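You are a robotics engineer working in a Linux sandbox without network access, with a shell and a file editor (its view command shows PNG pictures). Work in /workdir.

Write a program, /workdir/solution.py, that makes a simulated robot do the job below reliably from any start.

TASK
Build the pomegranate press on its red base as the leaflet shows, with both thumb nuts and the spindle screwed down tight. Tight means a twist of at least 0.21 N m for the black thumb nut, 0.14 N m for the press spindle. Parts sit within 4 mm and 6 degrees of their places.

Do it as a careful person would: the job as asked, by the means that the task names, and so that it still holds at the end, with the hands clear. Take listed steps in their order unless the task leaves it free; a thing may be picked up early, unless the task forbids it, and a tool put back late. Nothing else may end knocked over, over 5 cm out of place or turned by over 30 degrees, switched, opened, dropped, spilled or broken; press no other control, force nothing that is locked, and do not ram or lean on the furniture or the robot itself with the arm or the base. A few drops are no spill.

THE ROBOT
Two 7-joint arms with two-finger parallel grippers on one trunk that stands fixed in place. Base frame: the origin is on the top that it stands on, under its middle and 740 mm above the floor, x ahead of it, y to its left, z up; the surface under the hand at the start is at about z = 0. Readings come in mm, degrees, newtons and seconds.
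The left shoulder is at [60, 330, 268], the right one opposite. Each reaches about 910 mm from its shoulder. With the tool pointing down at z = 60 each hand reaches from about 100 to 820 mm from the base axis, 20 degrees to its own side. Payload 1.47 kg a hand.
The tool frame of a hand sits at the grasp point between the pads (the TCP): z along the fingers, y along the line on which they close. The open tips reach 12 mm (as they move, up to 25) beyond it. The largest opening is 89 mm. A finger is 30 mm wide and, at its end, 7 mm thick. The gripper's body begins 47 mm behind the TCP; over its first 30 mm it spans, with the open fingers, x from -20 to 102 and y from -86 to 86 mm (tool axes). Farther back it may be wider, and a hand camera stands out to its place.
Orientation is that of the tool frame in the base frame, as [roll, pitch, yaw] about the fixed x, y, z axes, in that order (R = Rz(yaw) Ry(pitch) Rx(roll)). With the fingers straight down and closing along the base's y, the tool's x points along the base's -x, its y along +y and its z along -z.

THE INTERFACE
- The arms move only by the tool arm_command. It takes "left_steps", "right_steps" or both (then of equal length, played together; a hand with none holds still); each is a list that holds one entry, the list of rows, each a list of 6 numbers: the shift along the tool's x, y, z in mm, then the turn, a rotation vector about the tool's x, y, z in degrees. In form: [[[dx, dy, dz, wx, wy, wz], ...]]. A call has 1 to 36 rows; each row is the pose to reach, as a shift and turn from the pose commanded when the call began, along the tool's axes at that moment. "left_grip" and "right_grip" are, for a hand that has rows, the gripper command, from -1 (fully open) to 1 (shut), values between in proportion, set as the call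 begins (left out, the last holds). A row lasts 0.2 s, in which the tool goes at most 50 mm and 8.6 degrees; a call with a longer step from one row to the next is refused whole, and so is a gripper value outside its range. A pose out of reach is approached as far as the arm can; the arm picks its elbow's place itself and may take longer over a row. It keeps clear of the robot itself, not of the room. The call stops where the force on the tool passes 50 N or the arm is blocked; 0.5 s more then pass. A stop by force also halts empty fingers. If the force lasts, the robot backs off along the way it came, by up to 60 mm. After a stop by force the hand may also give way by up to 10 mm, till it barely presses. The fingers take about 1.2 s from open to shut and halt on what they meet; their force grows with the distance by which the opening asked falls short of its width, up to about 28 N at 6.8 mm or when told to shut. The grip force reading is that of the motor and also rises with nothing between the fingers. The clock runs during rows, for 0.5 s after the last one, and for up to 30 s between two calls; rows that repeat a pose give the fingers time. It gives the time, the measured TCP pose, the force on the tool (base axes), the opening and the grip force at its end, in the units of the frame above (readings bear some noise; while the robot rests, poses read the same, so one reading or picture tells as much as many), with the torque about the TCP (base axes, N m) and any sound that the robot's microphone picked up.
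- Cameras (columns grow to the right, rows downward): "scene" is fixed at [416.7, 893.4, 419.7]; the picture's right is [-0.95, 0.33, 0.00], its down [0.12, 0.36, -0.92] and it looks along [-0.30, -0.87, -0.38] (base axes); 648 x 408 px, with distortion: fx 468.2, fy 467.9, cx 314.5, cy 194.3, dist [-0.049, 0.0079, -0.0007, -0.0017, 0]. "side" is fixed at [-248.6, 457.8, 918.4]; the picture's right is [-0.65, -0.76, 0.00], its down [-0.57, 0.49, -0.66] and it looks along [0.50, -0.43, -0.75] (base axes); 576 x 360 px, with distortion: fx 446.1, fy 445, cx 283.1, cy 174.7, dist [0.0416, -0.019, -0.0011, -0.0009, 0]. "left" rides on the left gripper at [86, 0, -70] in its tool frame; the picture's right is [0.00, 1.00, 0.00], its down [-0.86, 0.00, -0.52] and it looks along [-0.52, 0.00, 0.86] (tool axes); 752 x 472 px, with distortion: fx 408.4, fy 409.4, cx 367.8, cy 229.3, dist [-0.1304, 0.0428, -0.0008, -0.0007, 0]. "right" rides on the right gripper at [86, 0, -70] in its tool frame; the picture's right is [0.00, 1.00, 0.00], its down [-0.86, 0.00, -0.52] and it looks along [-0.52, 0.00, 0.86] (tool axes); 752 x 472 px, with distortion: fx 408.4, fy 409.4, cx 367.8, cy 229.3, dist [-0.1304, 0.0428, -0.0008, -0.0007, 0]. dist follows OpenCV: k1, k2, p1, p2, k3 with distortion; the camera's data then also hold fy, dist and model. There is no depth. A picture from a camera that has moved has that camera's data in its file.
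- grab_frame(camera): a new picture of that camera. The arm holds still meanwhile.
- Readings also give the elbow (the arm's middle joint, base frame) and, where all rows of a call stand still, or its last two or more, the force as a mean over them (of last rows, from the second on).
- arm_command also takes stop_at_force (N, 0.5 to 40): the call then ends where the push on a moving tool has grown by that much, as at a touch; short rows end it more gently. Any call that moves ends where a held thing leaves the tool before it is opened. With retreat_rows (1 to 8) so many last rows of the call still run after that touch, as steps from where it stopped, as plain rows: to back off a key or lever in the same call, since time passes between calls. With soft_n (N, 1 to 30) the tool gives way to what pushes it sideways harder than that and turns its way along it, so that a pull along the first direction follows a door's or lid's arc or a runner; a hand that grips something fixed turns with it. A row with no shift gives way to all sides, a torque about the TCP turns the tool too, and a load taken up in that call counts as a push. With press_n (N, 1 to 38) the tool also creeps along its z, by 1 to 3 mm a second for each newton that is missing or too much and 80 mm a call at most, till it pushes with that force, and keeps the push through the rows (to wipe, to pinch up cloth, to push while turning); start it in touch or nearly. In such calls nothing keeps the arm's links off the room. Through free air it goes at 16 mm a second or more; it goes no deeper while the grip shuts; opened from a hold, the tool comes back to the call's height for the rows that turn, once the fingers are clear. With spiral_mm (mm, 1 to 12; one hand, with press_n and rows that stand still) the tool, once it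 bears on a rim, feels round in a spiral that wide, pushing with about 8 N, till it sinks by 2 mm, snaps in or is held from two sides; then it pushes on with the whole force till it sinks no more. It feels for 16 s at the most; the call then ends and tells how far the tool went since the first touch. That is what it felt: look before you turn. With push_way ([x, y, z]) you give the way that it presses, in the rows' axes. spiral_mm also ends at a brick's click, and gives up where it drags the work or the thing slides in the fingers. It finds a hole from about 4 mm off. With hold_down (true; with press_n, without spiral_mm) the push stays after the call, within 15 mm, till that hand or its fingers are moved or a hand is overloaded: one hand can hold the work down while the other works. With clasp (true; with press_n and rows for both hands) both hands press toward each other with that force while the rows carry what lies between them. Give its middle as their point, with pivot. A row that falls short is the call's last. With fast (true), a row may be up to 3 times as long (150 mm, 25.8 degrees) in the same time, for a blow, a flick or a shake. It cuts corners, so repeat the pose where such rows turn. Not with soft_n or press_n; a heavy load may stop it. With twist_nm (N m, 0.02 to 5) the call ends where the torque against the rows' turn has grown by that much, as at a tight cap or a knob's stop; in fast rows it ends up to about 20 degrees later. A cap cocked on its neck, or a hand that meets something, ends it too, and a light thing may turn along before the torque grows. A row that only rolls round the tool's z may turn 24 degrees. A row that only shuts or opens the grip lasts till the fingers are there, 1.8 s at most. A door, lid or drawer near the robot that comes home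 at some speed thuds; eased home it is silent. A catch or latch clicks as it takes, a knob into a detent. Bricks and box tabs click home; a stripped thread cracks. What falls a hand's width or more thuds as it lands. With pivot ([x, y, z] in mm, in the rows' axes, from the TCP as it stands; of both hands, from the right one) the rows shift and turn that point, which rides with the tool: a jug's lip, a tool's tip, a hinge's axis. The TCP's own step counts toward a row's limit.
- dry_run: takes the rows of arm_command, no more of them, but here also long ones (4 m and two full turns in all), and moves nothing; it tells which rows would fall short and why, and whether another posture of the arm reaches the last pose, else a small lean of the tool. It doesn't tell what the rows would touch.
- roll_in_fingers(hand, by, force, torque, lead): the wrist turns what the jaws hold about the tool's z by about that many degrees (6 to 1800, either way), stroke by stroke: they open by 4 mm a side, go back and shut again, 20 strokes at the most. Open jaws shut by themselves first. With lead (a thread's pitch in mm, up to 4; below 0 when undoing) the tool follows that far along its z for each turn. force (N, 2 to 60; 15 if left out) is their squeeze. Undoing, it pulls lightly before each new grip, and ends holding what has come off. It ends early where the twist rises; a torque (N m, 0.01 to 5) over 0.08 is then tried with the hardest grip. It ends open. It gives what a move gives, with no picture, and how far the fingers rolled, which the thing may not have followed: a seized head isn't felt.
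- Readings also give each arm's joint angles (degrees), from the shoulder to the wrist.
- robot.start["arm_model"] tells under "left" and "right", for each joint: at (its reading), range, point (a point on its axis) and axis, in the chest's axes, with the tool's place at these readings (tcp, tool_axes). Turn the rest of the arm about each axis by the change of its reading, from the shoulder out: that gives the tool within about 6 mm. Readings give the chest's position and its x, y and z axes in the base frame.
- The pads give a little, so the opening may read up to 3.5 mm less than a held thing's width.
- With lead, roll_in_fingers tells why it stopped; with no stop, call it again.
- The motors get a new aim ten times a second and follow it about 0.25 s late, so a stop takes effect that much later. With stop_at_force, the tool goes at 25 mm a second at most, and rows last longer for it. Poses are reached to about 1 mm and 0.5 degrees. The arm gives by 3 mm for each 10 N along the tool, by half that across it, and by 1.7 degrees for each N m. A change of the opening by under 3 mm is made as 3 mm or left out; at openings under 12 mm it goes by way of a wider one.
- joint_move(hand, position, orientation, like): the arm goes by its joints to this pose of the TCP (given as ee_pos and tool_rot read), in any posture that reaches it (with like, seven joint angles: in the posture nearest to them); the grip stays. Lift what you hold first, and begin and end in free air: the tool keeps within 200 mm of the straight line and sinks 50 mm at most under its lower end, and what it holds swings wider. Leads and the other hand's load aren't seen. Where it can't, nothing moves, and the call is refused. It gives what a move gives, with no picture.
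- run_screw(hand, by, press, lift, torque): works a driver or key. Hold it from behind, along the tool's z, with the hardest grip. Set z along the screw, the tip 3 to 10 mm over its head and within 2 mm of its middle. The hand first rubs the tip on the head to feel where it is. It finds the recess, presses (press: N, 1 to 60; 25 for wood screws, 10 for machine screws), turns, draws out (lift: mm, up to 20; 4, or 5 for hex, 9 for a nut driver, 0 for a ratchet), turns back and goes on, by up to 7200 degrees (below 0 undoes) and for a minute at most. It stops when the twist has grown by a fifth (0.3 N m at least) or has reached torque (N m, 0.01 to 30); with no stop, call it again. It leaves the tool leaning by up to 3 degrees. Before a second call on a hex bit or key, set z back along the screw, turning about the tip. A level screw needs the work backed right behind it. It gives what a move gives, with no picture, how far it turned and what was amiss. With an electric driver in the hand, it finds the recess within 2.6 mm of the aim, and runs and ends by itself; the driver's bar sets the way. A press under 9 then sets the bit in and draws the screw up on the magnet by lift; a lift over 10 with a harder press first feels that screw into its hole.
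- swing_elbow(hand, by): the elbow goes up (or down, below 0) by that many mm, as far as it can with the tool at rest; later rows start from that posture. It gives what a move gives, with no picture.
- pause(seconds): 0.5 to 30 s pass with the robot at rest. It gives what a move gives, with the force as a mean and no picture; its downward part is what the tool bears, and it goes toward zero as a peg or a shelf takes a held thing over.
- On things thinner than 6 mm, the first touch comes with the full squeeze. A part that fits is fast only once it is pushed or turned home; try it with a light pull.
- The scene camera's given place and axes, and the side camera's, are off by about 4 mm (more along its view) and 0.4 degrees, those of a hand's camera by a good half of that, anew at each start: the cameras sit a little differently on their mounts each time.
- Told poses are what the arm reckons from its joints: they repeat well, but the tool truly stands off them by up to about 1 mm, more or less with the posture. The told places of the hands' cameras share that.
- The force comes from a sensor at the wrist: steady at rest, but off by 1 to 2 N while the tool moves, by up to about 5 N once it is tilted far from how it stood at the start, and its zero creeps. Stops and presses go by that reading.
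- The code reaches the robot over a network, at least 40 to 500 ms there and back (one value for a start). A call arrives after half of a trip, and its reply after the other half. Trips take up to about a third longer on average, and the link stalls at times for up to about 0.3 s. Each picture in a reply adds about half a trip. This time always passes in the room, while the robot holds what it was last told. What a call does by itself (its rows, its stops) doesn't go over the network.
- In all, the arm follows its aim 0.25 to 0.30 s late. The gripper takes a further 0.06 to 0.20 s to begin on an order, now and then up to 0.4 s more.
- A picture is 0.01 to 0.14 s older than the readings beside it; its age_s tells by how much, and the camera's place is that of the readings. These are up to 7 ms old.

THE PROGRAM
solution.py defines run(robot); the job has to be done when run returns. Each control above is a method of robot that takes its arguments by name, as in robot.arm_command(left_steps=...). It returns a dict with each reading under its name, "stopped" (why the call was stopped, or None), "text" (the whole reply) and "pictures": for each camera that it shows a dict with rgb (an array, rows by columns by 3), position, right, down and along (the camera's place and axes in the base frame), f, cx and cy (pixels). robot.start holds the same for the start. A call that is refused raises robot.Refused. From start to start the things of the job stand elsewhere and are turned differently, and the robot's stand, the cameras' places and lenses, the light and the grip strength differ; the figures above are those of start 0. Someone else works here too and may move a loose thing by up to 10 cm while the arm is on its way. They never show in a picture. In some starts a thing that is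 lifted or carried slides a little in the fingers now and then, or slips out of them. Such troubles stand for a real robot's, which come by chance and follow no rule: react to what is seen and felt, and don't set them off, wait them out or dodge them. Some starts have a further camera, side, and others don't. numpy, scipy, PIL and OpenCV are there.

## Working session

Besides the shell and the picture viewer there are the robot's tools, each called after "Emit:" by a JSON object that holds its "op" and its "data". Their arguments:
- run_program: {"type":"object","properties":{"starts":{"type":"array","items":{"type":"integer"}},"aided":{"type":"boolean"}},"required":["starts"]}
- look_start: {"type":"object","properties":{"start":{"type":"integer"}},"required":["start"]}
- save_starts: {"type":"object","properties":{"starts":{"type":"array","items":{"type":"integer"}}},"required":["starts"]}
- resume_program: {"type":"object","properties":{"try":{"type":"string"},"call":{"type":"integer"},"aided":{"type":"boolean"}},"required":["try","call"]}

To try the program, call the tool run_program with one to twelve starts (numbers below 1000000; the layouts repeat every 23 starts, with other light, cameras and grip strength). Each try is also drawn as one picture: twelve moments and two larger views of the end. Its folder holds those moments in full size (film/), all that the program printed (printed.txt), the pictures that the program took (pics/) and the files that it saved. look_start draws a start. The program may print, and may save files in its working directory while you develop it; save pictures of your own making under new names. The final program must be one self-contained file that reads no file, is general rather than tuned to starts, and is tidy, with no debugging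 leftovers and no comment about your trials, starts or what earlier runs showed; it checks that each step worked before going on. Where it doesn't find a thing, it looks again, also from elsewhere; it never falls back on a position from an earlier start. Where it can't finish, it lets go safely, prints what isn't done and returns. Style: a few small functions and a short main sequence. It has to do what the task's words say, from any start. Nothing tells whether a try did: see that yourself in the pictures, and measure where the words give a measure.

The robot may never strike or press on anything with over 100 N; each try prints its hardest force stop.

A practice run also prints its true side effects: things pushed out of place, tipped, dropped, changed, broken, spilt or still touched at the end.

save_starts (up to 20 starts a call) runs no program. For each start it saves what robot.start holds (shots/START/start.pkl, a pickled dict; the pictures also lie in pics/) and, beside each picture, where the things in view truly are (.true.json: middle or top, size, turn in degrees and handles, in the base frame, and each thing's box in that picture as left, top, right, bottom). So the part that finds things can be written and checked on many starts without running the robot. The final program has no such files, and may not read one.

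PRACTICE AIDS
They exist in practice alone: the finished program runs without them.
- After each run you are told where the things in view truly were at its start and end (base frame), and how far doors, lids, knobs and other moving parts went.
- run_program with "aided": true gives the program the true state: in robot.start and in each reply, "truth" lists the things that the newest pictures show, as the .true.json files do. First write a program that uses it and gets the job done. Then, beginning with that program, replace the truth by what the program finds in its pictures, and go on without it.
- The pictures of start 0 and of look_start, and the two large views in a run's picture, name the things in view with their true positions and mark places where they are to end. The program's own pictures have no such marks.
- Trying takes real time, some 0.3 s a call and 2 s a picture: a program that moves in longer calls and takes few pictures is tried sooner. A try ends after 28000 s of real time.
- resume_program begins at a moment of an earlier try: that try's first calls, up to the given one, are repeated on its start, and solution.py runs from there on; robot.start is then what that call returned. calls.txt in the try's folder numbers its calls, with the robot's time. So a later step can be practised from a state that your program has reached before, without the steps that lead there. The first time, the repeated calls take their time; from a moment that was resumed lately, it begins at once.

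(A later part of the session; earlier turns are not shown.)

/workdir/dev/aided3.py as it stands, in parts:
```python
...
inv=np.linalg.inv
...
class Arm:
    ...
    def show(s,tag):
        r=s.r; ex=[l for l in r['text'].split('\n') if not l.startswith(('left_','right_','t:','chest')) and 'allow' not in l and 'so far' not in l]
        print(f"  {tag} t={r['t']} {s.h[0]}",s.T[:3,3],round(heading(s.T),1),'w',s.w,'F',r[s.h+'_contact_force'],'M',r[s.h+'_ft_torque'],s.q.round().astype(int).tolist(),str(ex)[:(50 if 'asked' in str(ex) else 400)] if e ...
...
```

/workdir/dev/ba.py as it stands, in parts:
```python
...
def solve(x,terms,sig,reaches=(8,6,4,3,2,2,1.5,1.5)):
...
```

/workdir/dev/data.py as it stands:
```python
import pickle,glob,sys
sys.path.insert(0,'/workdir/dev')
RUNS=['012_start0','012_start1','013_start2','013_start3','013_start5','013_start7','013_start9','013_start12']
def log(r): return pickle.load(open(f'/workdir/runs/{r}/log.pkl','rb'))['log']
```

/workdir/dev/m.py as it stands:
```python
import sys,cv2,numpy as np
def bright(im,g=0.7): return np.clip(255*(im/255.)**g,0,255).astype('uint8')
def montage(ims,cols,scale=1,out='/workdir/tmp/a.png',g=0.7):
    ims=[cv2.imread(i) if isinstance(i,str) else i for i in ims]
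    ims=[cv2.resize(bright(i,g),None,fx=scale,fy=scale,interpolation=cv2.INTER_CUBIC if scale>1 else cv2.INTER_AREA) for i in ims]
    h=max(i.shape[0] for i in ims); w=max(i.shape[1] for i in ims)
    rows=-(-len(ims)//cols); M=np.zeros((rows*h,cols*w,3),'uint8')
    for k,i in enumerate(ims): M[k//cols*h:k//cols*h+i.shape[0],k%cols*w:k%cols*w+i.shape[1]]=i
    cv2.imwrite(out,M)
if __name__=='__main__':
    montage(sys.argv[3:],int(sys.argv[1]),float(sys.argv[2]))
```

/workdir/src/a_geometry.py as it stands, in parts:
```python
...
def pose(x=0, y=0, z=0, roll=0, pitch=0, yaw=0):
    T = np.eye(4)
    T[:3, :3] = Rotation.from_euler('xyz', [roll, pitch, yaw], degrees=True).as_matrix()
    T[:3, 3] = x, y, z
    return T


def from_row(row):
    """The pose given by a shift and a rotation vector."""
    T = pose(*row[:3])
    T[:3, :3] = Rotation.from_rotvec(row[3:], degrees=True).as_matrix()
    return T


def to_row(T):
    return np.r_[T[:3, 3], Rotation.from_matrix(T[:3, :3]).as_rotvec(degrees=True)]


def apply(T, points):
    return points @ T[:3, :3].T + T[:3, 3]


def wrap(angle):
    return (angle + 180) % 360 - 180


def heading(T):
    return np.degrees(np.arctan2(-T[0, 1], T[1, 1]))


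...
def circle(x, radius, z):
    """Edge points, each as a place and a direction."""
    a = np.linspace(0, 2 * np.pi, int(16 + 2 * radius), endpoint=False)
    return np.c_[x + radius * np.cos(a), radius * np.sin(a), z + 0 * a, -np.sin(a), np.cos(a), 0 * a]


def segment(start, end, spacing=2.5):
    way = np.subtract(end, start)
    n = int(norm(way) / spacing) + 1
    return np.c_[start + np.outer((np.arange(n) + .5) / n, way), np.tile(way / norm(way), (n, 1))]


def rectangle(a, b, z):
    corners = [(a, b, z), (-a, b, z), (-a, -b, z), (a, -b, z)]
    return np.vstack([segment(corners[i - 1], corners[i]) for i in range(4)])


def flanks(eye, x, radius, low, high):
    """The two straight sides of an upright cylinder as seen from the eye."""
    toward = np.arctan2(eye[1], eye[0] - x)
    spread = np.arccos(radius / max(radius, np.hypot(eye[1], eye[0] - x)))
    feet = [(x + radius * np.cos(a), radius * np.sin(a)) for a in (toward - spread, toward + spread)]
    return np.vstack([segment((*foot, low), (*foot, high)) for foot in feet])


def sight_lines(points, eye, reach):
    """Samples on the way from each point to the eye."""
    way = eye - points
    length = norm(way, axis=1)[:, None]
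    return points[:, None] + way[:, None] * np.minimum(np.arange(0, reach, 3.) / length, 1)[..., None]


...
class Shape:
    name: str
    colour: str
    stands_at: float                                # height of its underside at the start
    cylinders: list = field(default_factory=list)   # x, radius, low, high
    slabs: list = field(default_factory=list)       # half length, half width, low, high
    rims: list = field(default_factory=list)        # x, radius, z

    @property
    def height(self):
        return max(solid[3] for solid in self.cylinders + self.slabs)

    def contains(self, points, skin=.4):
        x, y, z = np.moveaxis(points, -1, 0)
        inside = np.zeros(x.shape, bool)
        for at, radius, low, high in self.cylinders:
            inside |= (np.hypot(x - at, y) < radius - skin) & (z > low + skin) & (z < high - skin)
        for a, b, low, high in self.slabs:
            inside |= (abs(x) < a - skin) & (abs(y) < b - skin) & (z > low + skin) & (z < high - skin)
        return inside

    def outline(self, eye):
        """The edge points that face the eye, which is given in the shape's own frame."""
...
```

View /workdir/tmp/a.png

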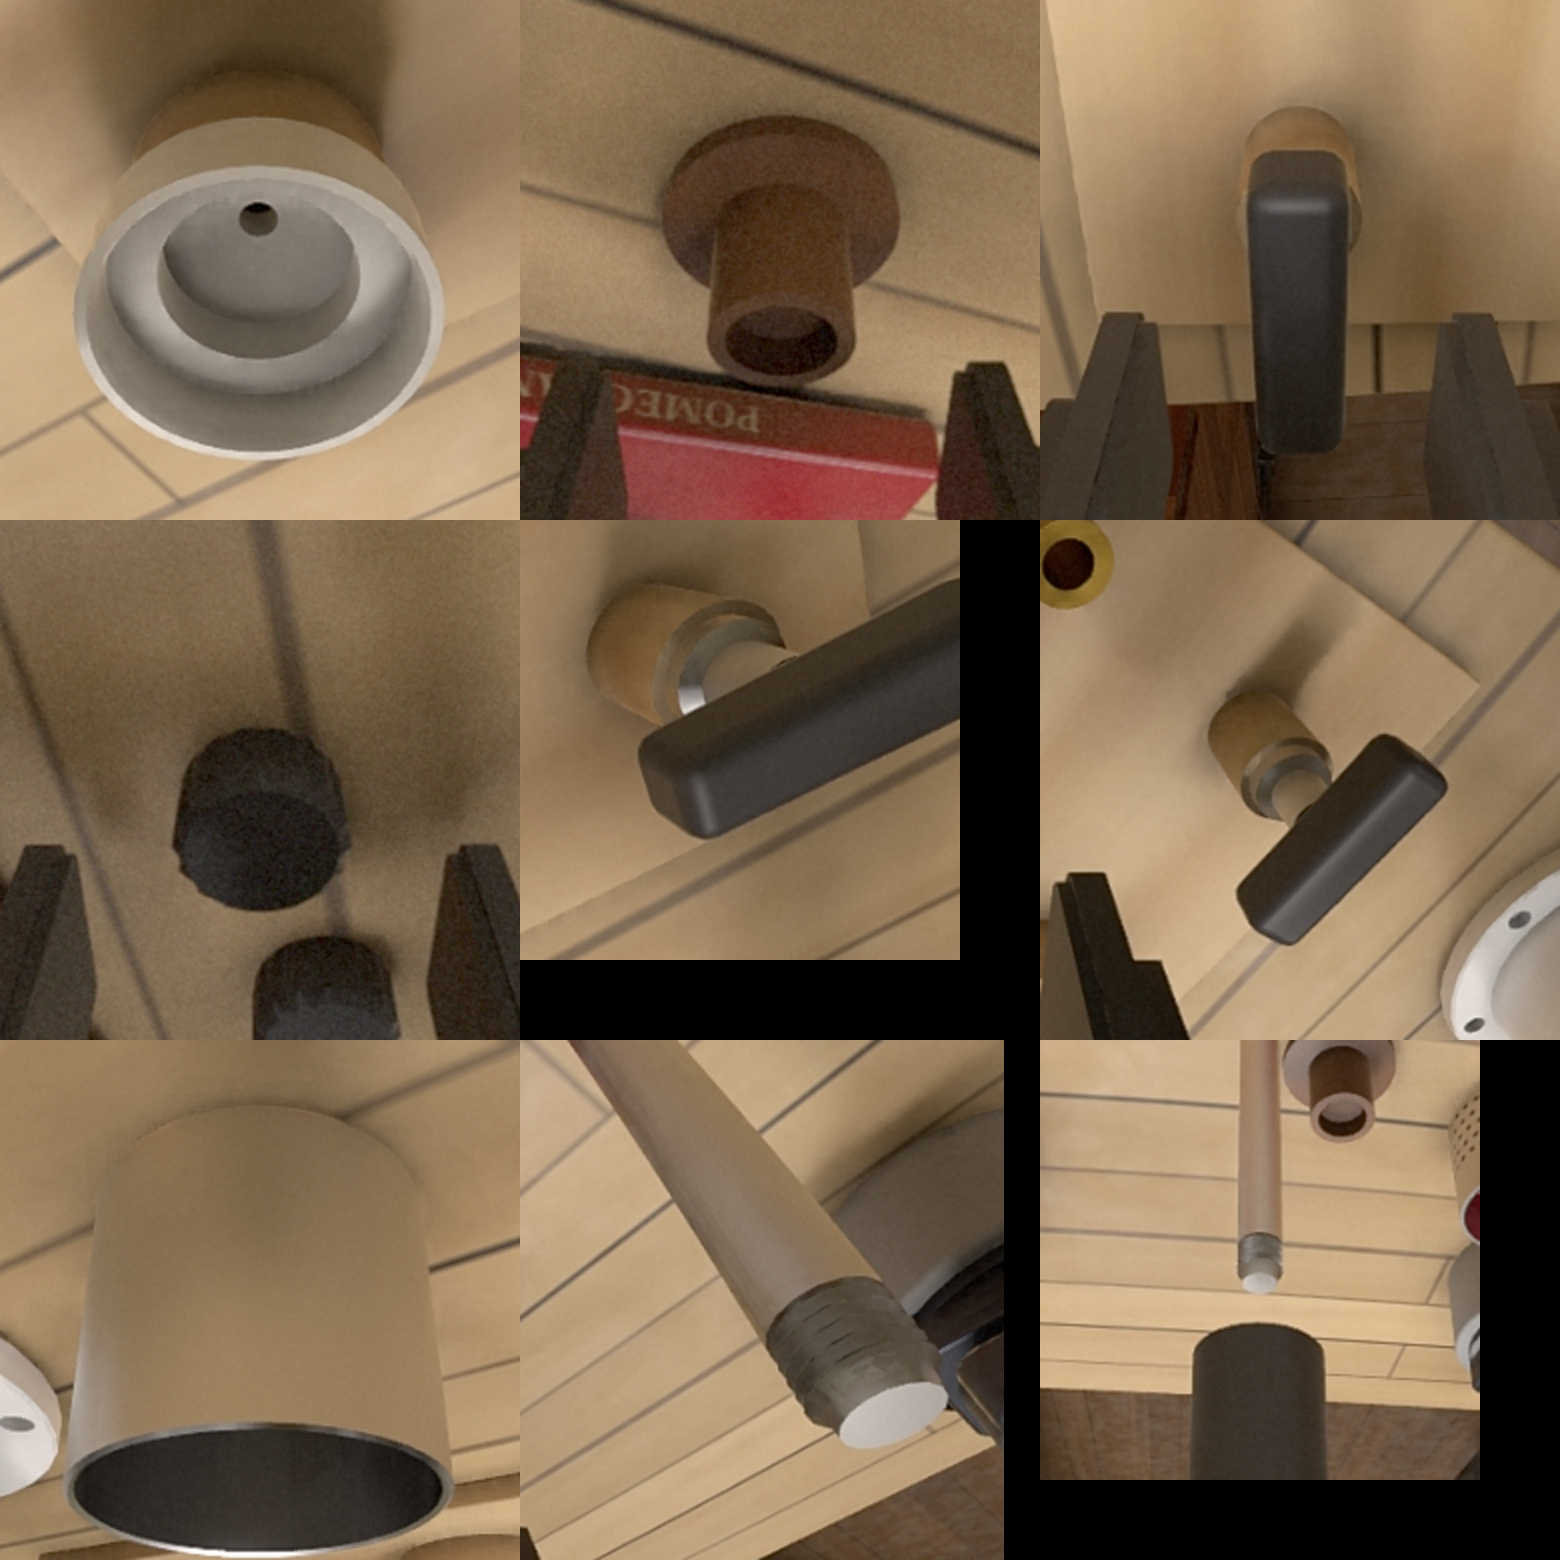

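```bash
cd /workdir; python3 - <<'E'
s=open('src/a_geometry.py').read()
s=s.replace('''def flanks(''','''def slab_edges(eye, a, b, low, high, rounding):
    """The level edges of a slab; of a rounded one, only those that form its silhouette."""
    edges = np.vstack([rectangle(a - rounding, b - rounding, z) for z in (low + rounding, high - rounding)])
    outward = np.cross(edges[:, 3:], eye - edges[:, :3])
    outward *= (np.sign((outward * np.cross(edges[:, 3:], (0, 0, 1))).sum(1)) / norm(outward, axis=1))[:, None]
    edges[:, :3] += rounding * outward
    return edges[rounding * outward[:, 2] * (2 * edges[:, 2] - low - high) >= 0]


def flanks(''')
s=s.replace("# half length, half width, low, high","# half length, half width, low, high, rounding")
s=s.replace('''        for a, b, low, high in self.slabs:
            inside |= (abs(x) < a - skin) & (abs(y) < b - skin) & (z > low + skin) & (z < high - skin)
''','''        for a, b, low, high, rounding in self.slabs:
            inside |= np.max([abs(x) - a, abs(y) - b, low - z, z - high], 0) < -skin - .3 * rounding
''').replace('''        for a, b, low, high in self.slabs:
            edges += [rectangle(a, b, low), rectangle(a, b, high)]
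        edges = np.vstack(edges)
''','''        edges = np.vstack(edges + [slab_edges(eye, *slab) for slab in self.slabs])
''')
open('src/a_geometry.py','w').write(s)
E
cat > src/b_parts.py <<'E'


ROD, ROD_TOP = 78, 194
BASE = Shape('base', 'red', 0, [(x, 3.9, 20, 192) for x in (-ROD, ROD)], [(105, 57.5, 0, 20, 3)],
             [(x, 3, ROD_TOP) for x in (-ROD, ROD)])
BEAKER = Shape('juice beaker', 'grey', 0, [(0, 28, 0, 52)], [], [(0, 26.5, 52)])
BLACK = Shape('black spacer', 'black', 9, [(0, 11, 0, 66)], [], [(0, 4.7, 66)])
BRASS = Shape('brass spacer', 'brass', 9, [(0, 8, 0, 78)], [], [(0, 4.7, 78)])
BRIDGE = Shape('funnel bridge', 'white', 13, [(0, 35, 0, 10)], [(92, 14, 1, 9, 0)],
               [(0, 21.5, 10), (-ROD, 4.7, 9), (ROD, 4.7, 9)])
SPOUT = Shape('drip spout', 'white', 12, [(0, 30, 26, 44)], [], [(0, 28, 44), (0, 18, 30)])
BASKET = Shape('seed basket', 'red', 0, [(0, 26, 0, 50)], [], [(0, 24.5, 50)])
PLUNGER = Shape('plunger', 'brown', 0, [(0, 22.5, 0, 8), (0, 12.5, 8, 34)], [], [(0, 9, 34)])
CROSSBAR = Shape('crossbar', 'red', 14, [], [(92, 14, 0, 14, 0)],
                 [(0, 12.5, 14), (0, 5, 14), (-ROD, 4.7, 14), (ROD, 4.7, 14)])
NUT = Shape('thumb nut', 'black', 0, [(0, 14.7, 0, 18)])
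SPINDLE = Shape('spindle', 'black', 12, [(0, 5, 0, 26), (0, 10.5, 26, 30)], [(28, 8, 53, 67, 3)])
CROWN = Shape('mill crown', 'white', 0, [(0, 27, 0, 50)], [], [(0, 3.5, 50)])


# ---------------------------------------------------------------- the gripper

CAMERA = pose(86, 0, -70, pitch=-31.13) @ pose(yaw=90)


def fingertip(opening):
    """How far the fingertips reach beyond the TCP."""
    return np.sqrt(55 ** 2 - (opening / 2 - 9) ** 2) - 30


def finger_boxes(opening):
    """Boxes in the tool frame, each as the low and high ends of x, y and z."""
    a, t = opening / 2, fingertip(opening)
    one = np.array([(-15, 15, a, a + 7, t - 11, t), (-15, 15, a, a + 14, t - 40, t - 11),
                    (-15, 15, a, a + 26, t - 60, t - 35), (-15, 15, 0, a + 45, t - 85, t - 60)])
    return np.vstack([one, one[:, [0, 1, 3, 2, 4, 5]] * [1, 1, -1, -1, 1, 1]])


def finger_edges(opening):
    t, edges = fingertip(opening), []
    for side in (-1, 1):
        pad, back, knuckle = (side * (opening / 2 + d) for d in (.16, 7.05, 13.83))
        edges += [segment((15.39, pad + 2.5 * side, t - 1.67), (15.39, back - .7 * side, t - 1.67), .8),
                  segment((12, pad, t - .52), (-11, pad, t - .52), 1.5),
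                  segment((15.39, back, t - 3), (15.39, back, t - 16), 1.1),
                  segment((-15.08, pad, t - 4), (-15.08, pad, t - 32), 1.8),
                  segment((7.61, knuckle, t - 16), (7.61, knuckle, t - 32), 1.6)]
    return np.vstack(edges)
E
cat > src/c_vision.py <<'E'


# ---------------------------------------------------------------- vision

def carried(T, edges):
    return np.c_[apply(T, edges[:, :3]), edges[:, 3:] @ T[:3, :3].T]


class View:
    """A picture from a hand camera."""

    def __init__(self, picture, hand, mount, opening):
        self.lens, self.hand, self.opening = picture, hand, opening
        self.camera = hand @ mount
        self.eye = self.camera[:3, 3]
        self.image = cv2.GaussianBlur(picture['rgb'].astype(np.float32), (0, 0), .7)
        self.free = np.pad(np.ones(np.subtract(self.image.shape[:2], 8), np.uint8), 4)
        for box in finger_boxes(opening) if opening else ():
            corners = np.array(np.meshgrid(*box.reshape(3, 2))).reshape(3, -1).T
            cv2.fillConvexPoly(self.free, cv2.convexHull(self.pixels(apply(hand, corners)).astype(np.int32)), 0)

    def pixels(self, points):
        local = apply(inv(self.camera), points)
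        x, y = np.moveaxis(local[..., :2] / np.maximum(local[..., 2:], 1), -1, 0)
        k1, k2, p1, p2, k3 = self.lens['dist']
        r = np.minimum(x * x + y * y, 3)
        bend = 1 + r * (k1 + r * (k2 + r * k3))
        u = x * bend + 2 * p1 * x * y + p2 * (r + 2 * x * x)
        v = y * bend + 2 * p2 * x * y + p1 * (r + 2 * y * y)
        return np.stack([self.lens['f'] * u + self.lens['cx'], self.lens['fy'] * v + self.lens['cy']], -1).clip(-1e4, 1e4)

    def edge_pixels(self, edges):
        """Where edge points show in the picture, and the way across the edge there."""
        at = self.pixels(edges[..., :3])
        across = (self.pixels(edges[..., :3] + .1 * edges[..., 3:]) - at)[..., ::-1] * (1, -1)
        return at, across / (norm(across, axis=-1, keepdims=True) + 1e-9)

    def shows(self, points):
        return sample(self.free, self.pixels(points), cv2.INTER_NEAREST) > 0

    def nearest_edges(self, at, across, reach):
        """For each pixel, the offset of the best edge across it, and how distinct that edge is (0 to 1)."""
        steps = np.arange(-reach - 1, reach + 1.01, .25)
        line = at[:, None] + steps[:, None] * across[:, None]
        along = across[:, None, ::-1] * (1, -1)
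        before, middle, after = (sample(self.image, line + k * along) for k in (-1, 0, 1))
        profile = (before + middle + after) / 3
        slope = norm(profile[:, 4:] - profile[:, :-4], axis=2)
        peak = (slope[:, 1:-1] >= slope[:, 2:]) & (slope[:, 1:-1] > slope[:, :-2])
        k = np.argmax(peak * slope[:, 1:-1] * np.exp(-(steps[3:-3] / reach) ** 2), 1)
        i = np.arange(len(k))
        left, top, right = slope[i, k], slope[i, k + 1], slope[i, k + 2]
        offset = steps[k + 3] + .125 * (left - right) / np.minimum(left - 2 * top + right, -1e-6)
        askew = norm((after - before)[i, k + 3], axis=1)
        return offset.clip(-reach, reach), peak[i, k] * top ** 2 / (top ** 2 + askew ** 2 + 16)


def sample(image, at, method=cv2.INTER_CUBIC):
    rows = at.astype(np.float32).reshape(len(at), -1, 2)
    chunks = [cv2.remap(image, rows[i:i + 30000], None, method) for i in range(0, len(rows), 30000)]
    return np.concatenate(chunks).reshape(at.shape[:-1] + image.shape[2:])


def seen_edges(view, shape, T, others=()):
    """The edges of a shape at pose T that neither the fingers nor the other (shape, pose) pairs hide."""
    edges = shape.outline(apply(inv(T), view.eye))
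    points = apply(T, edges[:, :3])
    seen = view.shows(points)
    lines = sight_lines(points, view.eye, 300)
    for other, where in others:
        seen &= ~other.contains(apply(inv(where), lines), -.5).any(1)
    return edges[seen]


def fit(views, edges_of, guess, spread, reaches=(8, 5, 3, 2, 1.5)):
    """Moves a pose until its edges lie on those in the pictures.

    spread tells how far the guess may be off, as a shift and turn along its own axes.
    Returns the pose and the share of the edges that the pictures bear out.
    """
    T, prior = guess, np.diag(1 / np.square(spread))
    for reach in reaches:
        found = []
        for view in views:
            edges = edges_of(view, T)
            if len(edges):
                at, across = view.edge_pixels(carried(T, edges))
                slopes = [((view.pixels(apply(T @ from_row(d / 1000), edges[:, :3])) - at) * across).sum(1) * 1000
                          for d in np.eye(6)]
                found.append(np.column_stack([*view.nearest_edges(at, across, reach), *slopes]))
        if sum(map(len, found)) < 15:
            return guess, 0
        found = np.vstack(found)
        offset, strength, J, step = found[:, 0], found[:, 1], found[:, 2:], np.zeros(6)
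        for _ in range(6):
            weight = strength / (1 + ((offset - J @ step) * 4 / reach) ** 2)
            step = np.linalg.solve(J.T @ (J * weight[:, None]) + prior,
                                   J.T @ (weight * offset) - prior @ to_row(inv(guess) @ T))
        T = T @ from_row(step)
    return T, np.mean(strength * (abs(offset - J @ step) < 1.2))


def camera_mount(picture, opening):
    """The camera's true place on the hand, from where the open fingers show."""
    view = View(picture, np.eye(4), CAMERA, 0)
    edges = carried(inv(CAMERA), finger_edges(opening))
    T, quality = fit([view], lambda *_: edges, CAMERA, (3, 3, 3, .3, .3, .3), (25, 20, 12, 8, 4, 2, 2))
    return CAMERA @ inv(T) @ CAMERA, quality
E
cat > dev/lib.py <<'E'
import sys,glob,pickle,os; sys.path.insert(0,'/workdir/dev')
for f in sorted(glob.glob('/workdir/src/*.py')): exec(compile(open(f).read(),f,'exec'))
from data import *
from m import montage
np.set_printoptions(precision=2,suppress=True,linewidth=200)
NAMES={'red press base':BASE,'steel juice beaker':BEAKER,'black spacer':BLACK,'brass spacer':BRASS,'funnel bridge':BRIDGE,'white drip spout':SPOUT,'seed basket':BASKET,'wooden plunger':PLUNGER,'red crossbar':CROSSBAR,'black thumb nut':NUT,'press spindle':SPINDLE,'steel mill crown':CROWN}
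def tpose(t): return pose(*t['centre'][:2],t['foot_top_z'][0],yaw=t['yaw'])
def mounts(L,verbose=False):
    M={}
    for h in('left','right'):
        o=[camera_mount(e['pic'],e['w']) for e in L if e['tag']=='survey' and e['hand']==h]
        if verbose:
            for m,q in o: print(h,to_row(inv(CAMERA)@m),round(q,2))
        M[h]=max(o,key=lambda e:e[1])[0]
    return M
def view(e,M): return View(e['pic'],pose(*e['pos'],*e['rpy']),M[e['hand']],e['w'])
def draw(v,items,crop=150,scale=2):
    im=cv2.resize(np.ascontiguousarray(v.lens['rgb'][...,::-1]),None,fx=scale,fy=scale,interpolation=cv2.INTER_CUBIC); U=[]
    for E in items:
        if not len(E): continue
        u=(v.pixels(E[:,:3])+.5)*scale-.5; U.append(u)
        for a in u: cv2.circle(im,(int(round(a[0])),int(round(a[1]))),1,(0,255,0),-1)
    if crop and U:
        u=np.vstack(U); c=((u.min(0)+u.max(0))/2).astype(int); k=crop*scale; im=np.pad(im,((k,k),(k,k),(0,0)))[c[1]:c[1]+2*k,c[0]:c[0]+2*k]
    return im
E
python3 - <<'E'
import sys; sys.path.insert(0,'/workdir/dev')
from lib import *
print(CAMERA)
for r in RUNS[:4]:
    print(r); mounts(log(r),True)
E
```

```text
[[  0.    -0.86  -0.52  86.  ]
 [  1.     0.     0.     0.  ]
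 [  0.    -0.52   0.86 -70.  ]
 [  0.     0.     0.     1.  ]]
012_start0
left [-0.21  2.16  0.75  0.03  0.07 -0.01] 0.93
left [-0.21  2.1   0.78  0.01  0.09  0.  ] 0.89
left [-0.28  2.13  0.79  0.03  0.11 -0.01] 0.92
right [-0.33  0.69 -1.75  0.05 -0.06 -0.13] 0.97
right [-0.27  0.68 -1.69  0.05 -0.07 -0.1 ] 0.92
right [-0.29  0.6  -1.68  0.01 -0.06 -0.09] 0.96
right [-0.38  0.64 -1.7   0.02 -0.03 -0.12] 0.96
012_start1
left [-0.39  0.52 -1.87  0.06  0.17  0.28] 0.95
left [-0.38  0.48 -1.88  0.04  0.16  0.28] 0.91
left [-0.36  0.47 -1.84  0.04  0.16  0.28] 0.95
right [ 0.61  0.74  2.09  0.11 -0.03  0.01] 0.94
right [ 0.63  0.75  2.17  0.11 -0.03  0.03] 0.92
right [0.53 0.73 2.1  0.09 0.02 0.03] 0.9
right [0.5  0.71 2.14 0.08 0.03 0.02] 0.94
013_start2
left [-0.39 -1.06 -1.15  0.04  0.09  0.07] 0.9
left [-0.26 -1.14 -1.18 -0.01  0.02  0.06] 0.89
left [-0.46 -1.15 -1.09 -0.    0.13  0.07] 0.92
right [ 0.3   2.65  2.04 -0.02  0.   -0.07] 0.97
right [ 0.26  2.65  2.01 -0.03  0.01 -0.07] 0.94
right [ 0.29  2.63  2.03 -0.03  0.01 -0.05] 0.95
right [ 0.25  2.65  2.02 -0.02  0.02 -0.06] 0.97
013_start3
left [ 0.26 -2.2   0.98  0.06  0.11  0.18] 0.86
left [ 0.07 -2.21  1.    0.1   0.18  0.11] 0.91
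left [ 0.06 -2.22  0.99  0.09  0.19  0.12] 0.89
right [ 0.93  0.52 -4.64 -0.   -0.02  0.19] 0.98
right [ 0.94  0.52 -4.63 -0.   -0.02  0.19] 0.97
right [ 0.9   0.58 -4.65  0.03  0.    0.19] 0.94
right [ 0.85  0.52 -4.62 -0.01  0.02  0.19] 0.94
```

```bash
cd /workdir; cat > dev/t_fit.py <<'E'
from lib import *
import time
ims=[]
for r in sys.argv[1:]:
  L=log(r); M=mounts(L)
  for i,e in enumerate(L):
    if not e['tag'].endswith(' hover') or not L[i+1]['tag'].endswith('near'): continue
    n=e['tag'][:-6]; S=NAMES[n]; vs=[view(L[k],M) for k in(i,i+1)]
    ts=[t for t in e['truth'] if t['name']==n]
    if not ts: continue
    t=min(ts,key=lambda t:norm(np.subtract(t['centre'][:2],e['pos'][:2]))); G=tpose(t); t0=time.time()
    rnd=S not in(BRIDGE,CROSSBAR,SPINDLE)
    f=lambda vs:fit(vs,lambda v,T:seen_edges(v,S,T),G,(3,3,1,.01,.01,.01 if rnd else 3))
    T,q=f(vs); o=[f([v]) for v in vs]
    print(r[4:],n[-8:].ljust(8),(T[:3,3]-G[:3,3]),round(wrap(heading(T)-heading(G)),2),'q',round(q,2),'|',*[(to_row(inv(T)@a)[:3].round(1).tolist(),round(float(b),2)) for a,b in o],round(time.time()-t0,2))
    if r==sys.argv[1]: ims.append(draw(vs[1],[carried(T,seen_edges(vs[1],S,T))],crop=125))
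montage(ims[:2]+ims[3:8]+ims[9:11]+ims[12:],4,.9)
E
cd dev; python3 t_fit.py 013_start2 012_start1
```

```text
start2 e beaker [ 1.37 -0.65 -0.34] 0.0 q 0.72 | ([-0.0, 0.4, -0.3], 0.72) ([-0.1, 0.0, -0.0], 0.74) 0.21
start2 k spacer [ 0.12 -1.42 -0.36] 0.0 q 0.8 | ([-0.4, 0.2, -0.2], 0.79) ([0.1, -0.0, 0.0], 0.84) 0.19
start2 k spacer [-0.79  1.26  1.04] 0.0 q 0.55 | ([-1.1, 2.4, -1.5], 0.85) ([-1.9, 2.6, -0.7], 0.86) 0.17
start2 l bridge [-0.1  -0.06 -0.26] -0.22 q 0.64 | ([-0.6, -0.3, 0.2], 0.78) ([0.5, 0.2, 0.2], 0.75) 0.31
start2 ip spout [-0.95  0.27 -1.12] -0.0 q 0.87 | ([0.1, 0.2, 0.0], 0.86) ([-0.1, -0.1, 0.1], 0.88) 0.2
start2 d basket [-0.75 -0.9  -1.03] -0.0 q 0.78 | ([0.1, 0.1, -0.0], 0.79) ([-0.2, -0.2, 0.1], 0.77) 0.16
start2  plunger [ 1.22  0.48 -0.48] -0.0 q 0.58 | ([0.1, 0.0, 0.3], 0.67) ([0.3, 0.5, 0.3], 0.59) 0.21
start2 s spacer [-1.26  0.38 -0.88] 0.0 q 0.92 | ([0.3, -0.1, -0.4], 0.92) ([0.0, -0.2, -0.2], 0.92) 0.14
start2 s spacer [-0.84  0.64 -1.24] 0.0 q 0.89 | ([0.0, 0.0, -0.1], 0.89) ([-0.2, 0.0, 0.3], 0.9) 0.16
start2 crossbar [-1.43  0.1  -0.88] -0.22 q 0.75 | ([0.1, -0.0, 0.6], 0.76) ([0.1, 0.0, -0.0], 0.75) 0.23
start2 humb nut [ 0.13 -0.04 -1.23] -0.0 q 0.4 | ([0.4, -2.3, 1.1], 0.56) ([-0.3, -1.4, 1.3], 0.5) 0.12
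start2 humb nut [ 0.47  0.95 -0.26] -0.0 q 0.43 | ([-0.6, -0.5, 0.8], 0.56) ([-1.0, 0.1, 0.7], 0.43) 0.15
start2  spindle [-0.65  0.37 -0.63] 0.64 q 0.46 | ([0.0, -0.0, 0.1], 0.49) ([-0.1, -0.0, 0.2], 0.39) 0.22
start1 e beaker [-1.52 -0.29 -0.44] 0.0 q 0.72 | ([0.2, -0.0, -0.3], 0.73) ([0.1, 0.0, 0.0], 0.67) 0.13
start1 k spacer [-0.19 -0.77 -0.25] 0.0 q 0.81 | ([-0.1, 0.2, -0.2], 0.79) ([0.0, 0.1, 0.0], 0.84) 0.12
start1 k spacer [ 0.93 -0.64 -0.1 ] 0.0 q 0.83 | ([-0.3, 0.7, -0.7], 0.82) ([-0.2, 0.2, -0.0], 0.86) 0.12
start1 l bridge [-0.49 -0.61 -0.5 ] 0.29 q 0.75 | ([-0.2, 0.2, -0.2], 0.8) ([0.1, -0.1, 0.1], 0.79) 0.27
start1 ip spout [-0.74  0.15 -0.99] -0.0 q 0.82 | ([0.0, 0.2, 0.2], 0.85) ([-0.3, -0.1, 0.1], 0.8) 0.19
start1 d basket [-0.71 -0.39 -0.81] -0.0 q 0.76 | ([-0.1, -0.4, 0.2], 0.81) ([-0.1, 0.2, 0.1], 0.81) 0.19
start1  plunger [ 0.07 -0.74 -1.11] -0.0 q 0.61 | ([-0.0, -0.0, 0.3], 0.69) ([-0.2, -0.4, 0.4], 0.57) 0.2
start1 s spacer [-0.21  1.25 -1.13] 0.0 q 0.93 | ([-0.2, 0.0, 0.4], 0.94) ([0.1, 0.1, 0.0], 0.93) 0.15
start1 s spacer [-1.26 -0.24 -1.45] 0.0 q 0.89 | ([-0.2, -0.0, 0.4], 0.89) ([-0.2, 0.1, 0.2], 0.88) 0.17
start1 crossbar [-1.21 -0.36 -0.76] 0.28 q 0.77 | ([-0.0, -0.0, -0.1], 0.8) ([0.1, 0.1, 0.2], 0.74) 0.21
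start1 humb nut [ 1.18  0.72 -0.35] -0.0 q 0.47 | ([0.2, 0.2, 0.3], 0.43) ([-0.1, -0.8, 0.5], 0.54) 0.1
start1 humb nut [ 1.19 -0.01  0.26] -0.0 q 0.22 | ([2.0, 0.3, 0.1], 0.48) ([-0.2, 0.5, -0.3], 0.1) 0.1
start1 humb nut [ 1.01 -1.01 -0.4 ] -0.0 q 0.46 | ([1.0, -1.1, 0.8], 0.42) ([-0.2, 0.2, 0.2], 0.45) 0.1
start1  spindle [ 0.29 -0.28 -2.  ] -0.42 q 0.48 | ([-0.3, -0.2, 1.2], 0.47) ([-0.5, 0.1, 0.8], 0.48) 0.13
```

View /workdir/tmp/a.png

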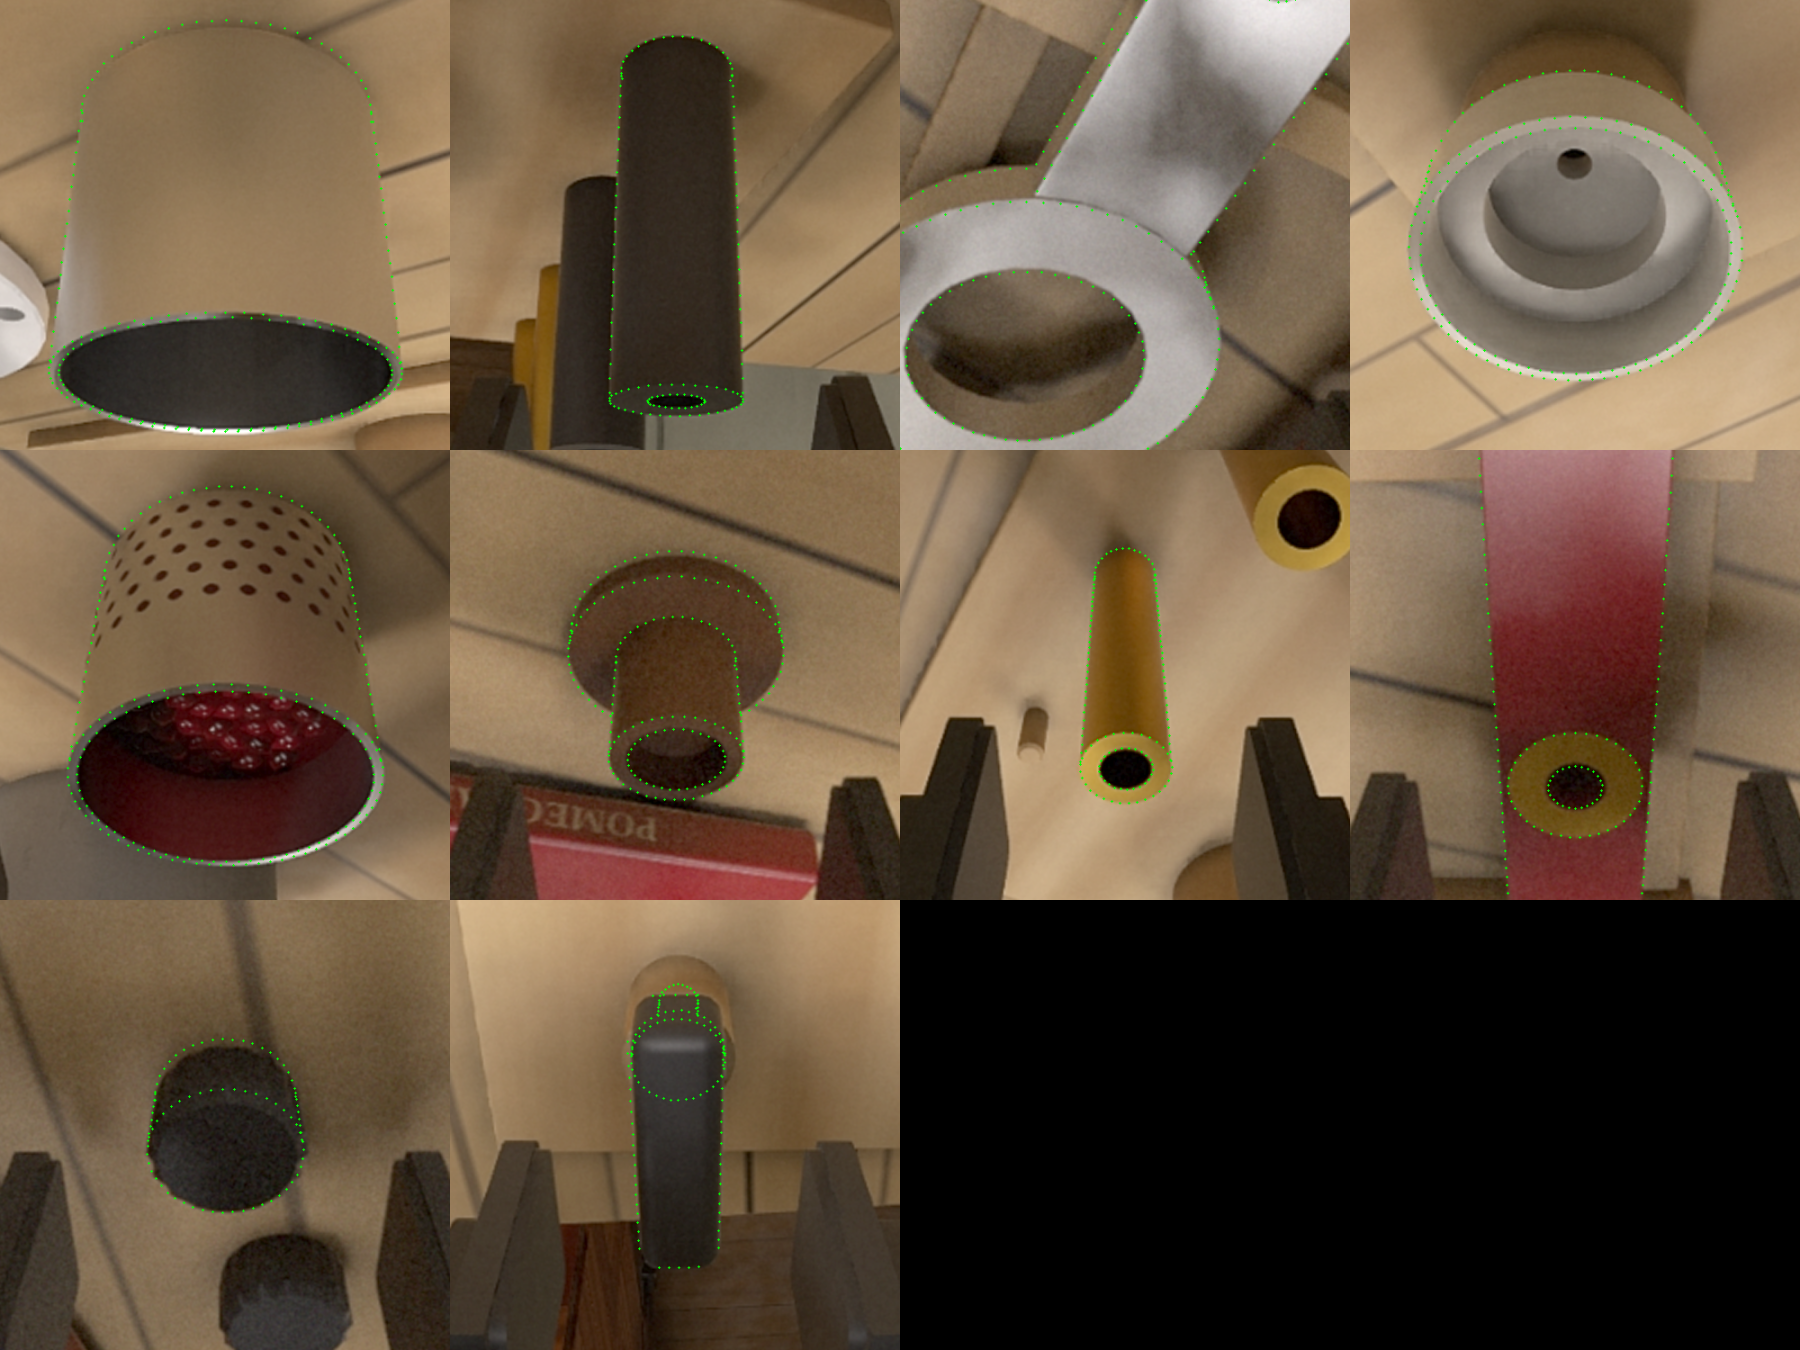

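```bash
cd /workdir/dev; python3 - <<'E'
from lib import *
L=log('013_start2')
for e in L[14:31]+L[87:93]:
    p=e['pic']; H=pose(*e['pos'],*e['rpy']); C=H@CAMERA
    R=np.array([p['right'],p['down'],p['along']]).T
    print(e['tag'].ljust(26),np.array(p['position'])-C[:3,3],Rotation.from_matrix(R@C[:3,:3].T).as_rotvec(degrees=True),Rotation.from_matrix(C[:3,:3].T@R).as_rotvec(degrees=True),p['age_s'])
E
head -c 1500 /workdir/runs/013_start2/calls.txt
```

```text
steel juice beaker done    [-0.58  0.18  1.37] [0.07 0.12 0.08] [0.11 0.1  0.04] 0.042
black spacer high          [-0.56 -0.12  0.79] [-0.01  0.08  0.07] [ 0.02  0.03 -0.1 ] 0.022
black spacer hover         [-1.27 -0.16  1.17] [0.19 0.08 0.12] [ 0.2   0.1  -0.07] 0.043
black spacer near          [-0.77 -0.05  1.18] [0.08 0.05 0.11] [ 0.1   0.09 -0.06] 0.035
black spacer closed        [-0.76 -0.12  0.79] [-0.02  0.08  0.04] [ 0.    0.01 -0.1 ] 0.037
black spacer lifted        [0.63 0.55 0.99] [0.   0.01 0.09] [ 0.    0.08 -0.04] 0.036
black spacer above         [-0.86  0.38  0.89] [0.02 0.09 0.11] [-0.08  0.09 -0.06] 0.044
black spacer seated        [-0.64 -0.01  0.79] [0.03 0.09 0.02] [-0.09  0.   -0.04] 0.016
black spacer done          [-0.64 -0.01  0.79] [0.02 0.12 0.  ] [-0.12 -0.01 -0.03] 0.021
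black spacer high          [-0.76 -0.06  0.89] [0.   0.05 0.1 ] [ 0.03  0.08 -0.08] 0.027
black spacer hover         [-0.76 -0.37  0.99] [0.08 0.11 0.09] [ 0.12  0.06 -0.09] 0.035
black spacer near          [-1.46  0.23  0.49] [0.07 0.08 0.11] [ 0.1   0.09 -0.08] 0.023
black spacer closed        [-0.36 -0.06  0.99] [0.01 0.04 0.1 ] [ 0.03  0.09 -0.07] 0.039
black spacer lifted        [-0.49  0.12  0.99] [-0.   -0.    0.15] [-0.    0.14 -0.05] 0.044
black spacer above         [-0.71 -0.04  0.79] [0.03 0.11 0.02] [-0.11  0.01 -0.05] 0.016
black spacer seated        [-0.73  0.15  0.49] [0.08 0.11 0.03] [-0.1 -0.  -0.1] 0.024
black spacer done          [-0.74 -0.03  0.99] [0.01 0.1  0.11] [-0.1   0.1  -0.06] 0.02
black thumb nut high       [-0.3  -0.27 -0.25] [0.01 0.14 0.03] [-0.01 -0.1  -0.1 ] 0.019
black thumb nut hover      [-0.69 -0.26  0.05] [-0.01 -0.06  0.  ] [-0.    0.05  0.03] 0.03
black thumb nut near       [-1.32  0.15 -0.85] [0.   0.03 0.08] [-0.    0.02 -0.08] 0.018
black thumb nut closed     [-0.55  0.2  -0.45] [0.03 0.12 0.01] [ 0.   -0.1  -0.07] 0.027
black thumb nut lifted     [-0.02  0.35  0.25] [-0.01  0.05  0.07] [-0.02 -0.   -0.09] 0.046
black thumb nut above      [-0.59 -0.   -0.3 ] [0.01 0.13 0.04] [ 0.02 -0.09 -0.1 ] 0.022
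1 3.6 s joint_move
2 9.7 s joint_move
3 10.1 s grab_frame
4 12.2 s joint_move
5 12.6 s grab_frame
6 15.3 s joint_move
7 15.6 s grab_frame
8 18.2 s joint_move
9 18.6 s grab_frame
10 21.9 s joint_move
11 26.3 s joint_move
12 26.7 s grab_frame
13 28.7 s joint_move
14 29.0 s grab_frame
15 31.4 s joint_move
16 31.7 s grab_frame
17 36.1 s joint_move
18 41.0 s joint_move
19 42.3 s arm_command
20 43.4 s arm_command
21 43.8 s grab_frame
22 45.9 s arm_command
23 46.3 s grab_frame
24 47.8 s arm_command
25 48.2 s grab_frame
26 50.2 s arm_command
27 52.5 s arm_command
28 52.9 s grab_frame
29 54.8 s arm_command
30 56.7 s arm_command
31 57.0 s grab_frame
32 60.4 s arm_command
33 62.2 s arm_command
34 62.6 s grab_frame
35 64.7 s arm_command
36 66.0 s arm_command
37 66.4 s grab_frame
38 68.1 s arm_command
39 69.6 s arm_command
40 71.8 s arm_command
41 73.5 s arm_command
42 73.9 s grab_frame
43 76.9 s joint_move
44 78.7 s arm_command
45 79.8 s arm_command
46 80.2 s grab_frame
47 82.3 s arm_command
48 82.7 s grab_frame
49 84.2 s arm_command
50 84.5 s grab_frame
51 86.7 s arm_command
52 88.4 s arm_command
53 88.8 s grab_frame
54 90.7 s arm_command
55 92.6 s arm_command
56 92.9 s grab_frame
57 97.0 s arm_command
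58 98.2 s arm_command
59 98.5 s grab_frame
60 100.6 s arm_command
61 104.7 s arm_command
62 106.4 s arm_command
63 106.8 s grab_frame
64 108.5 s arm_command
65 110.2 s arm_command
66 112.3 s arm_command
67 114.2 s arm_command
68 114.6 s grab_frame
69 118.5 s joint_move
70 120.3 s arm_comm
```

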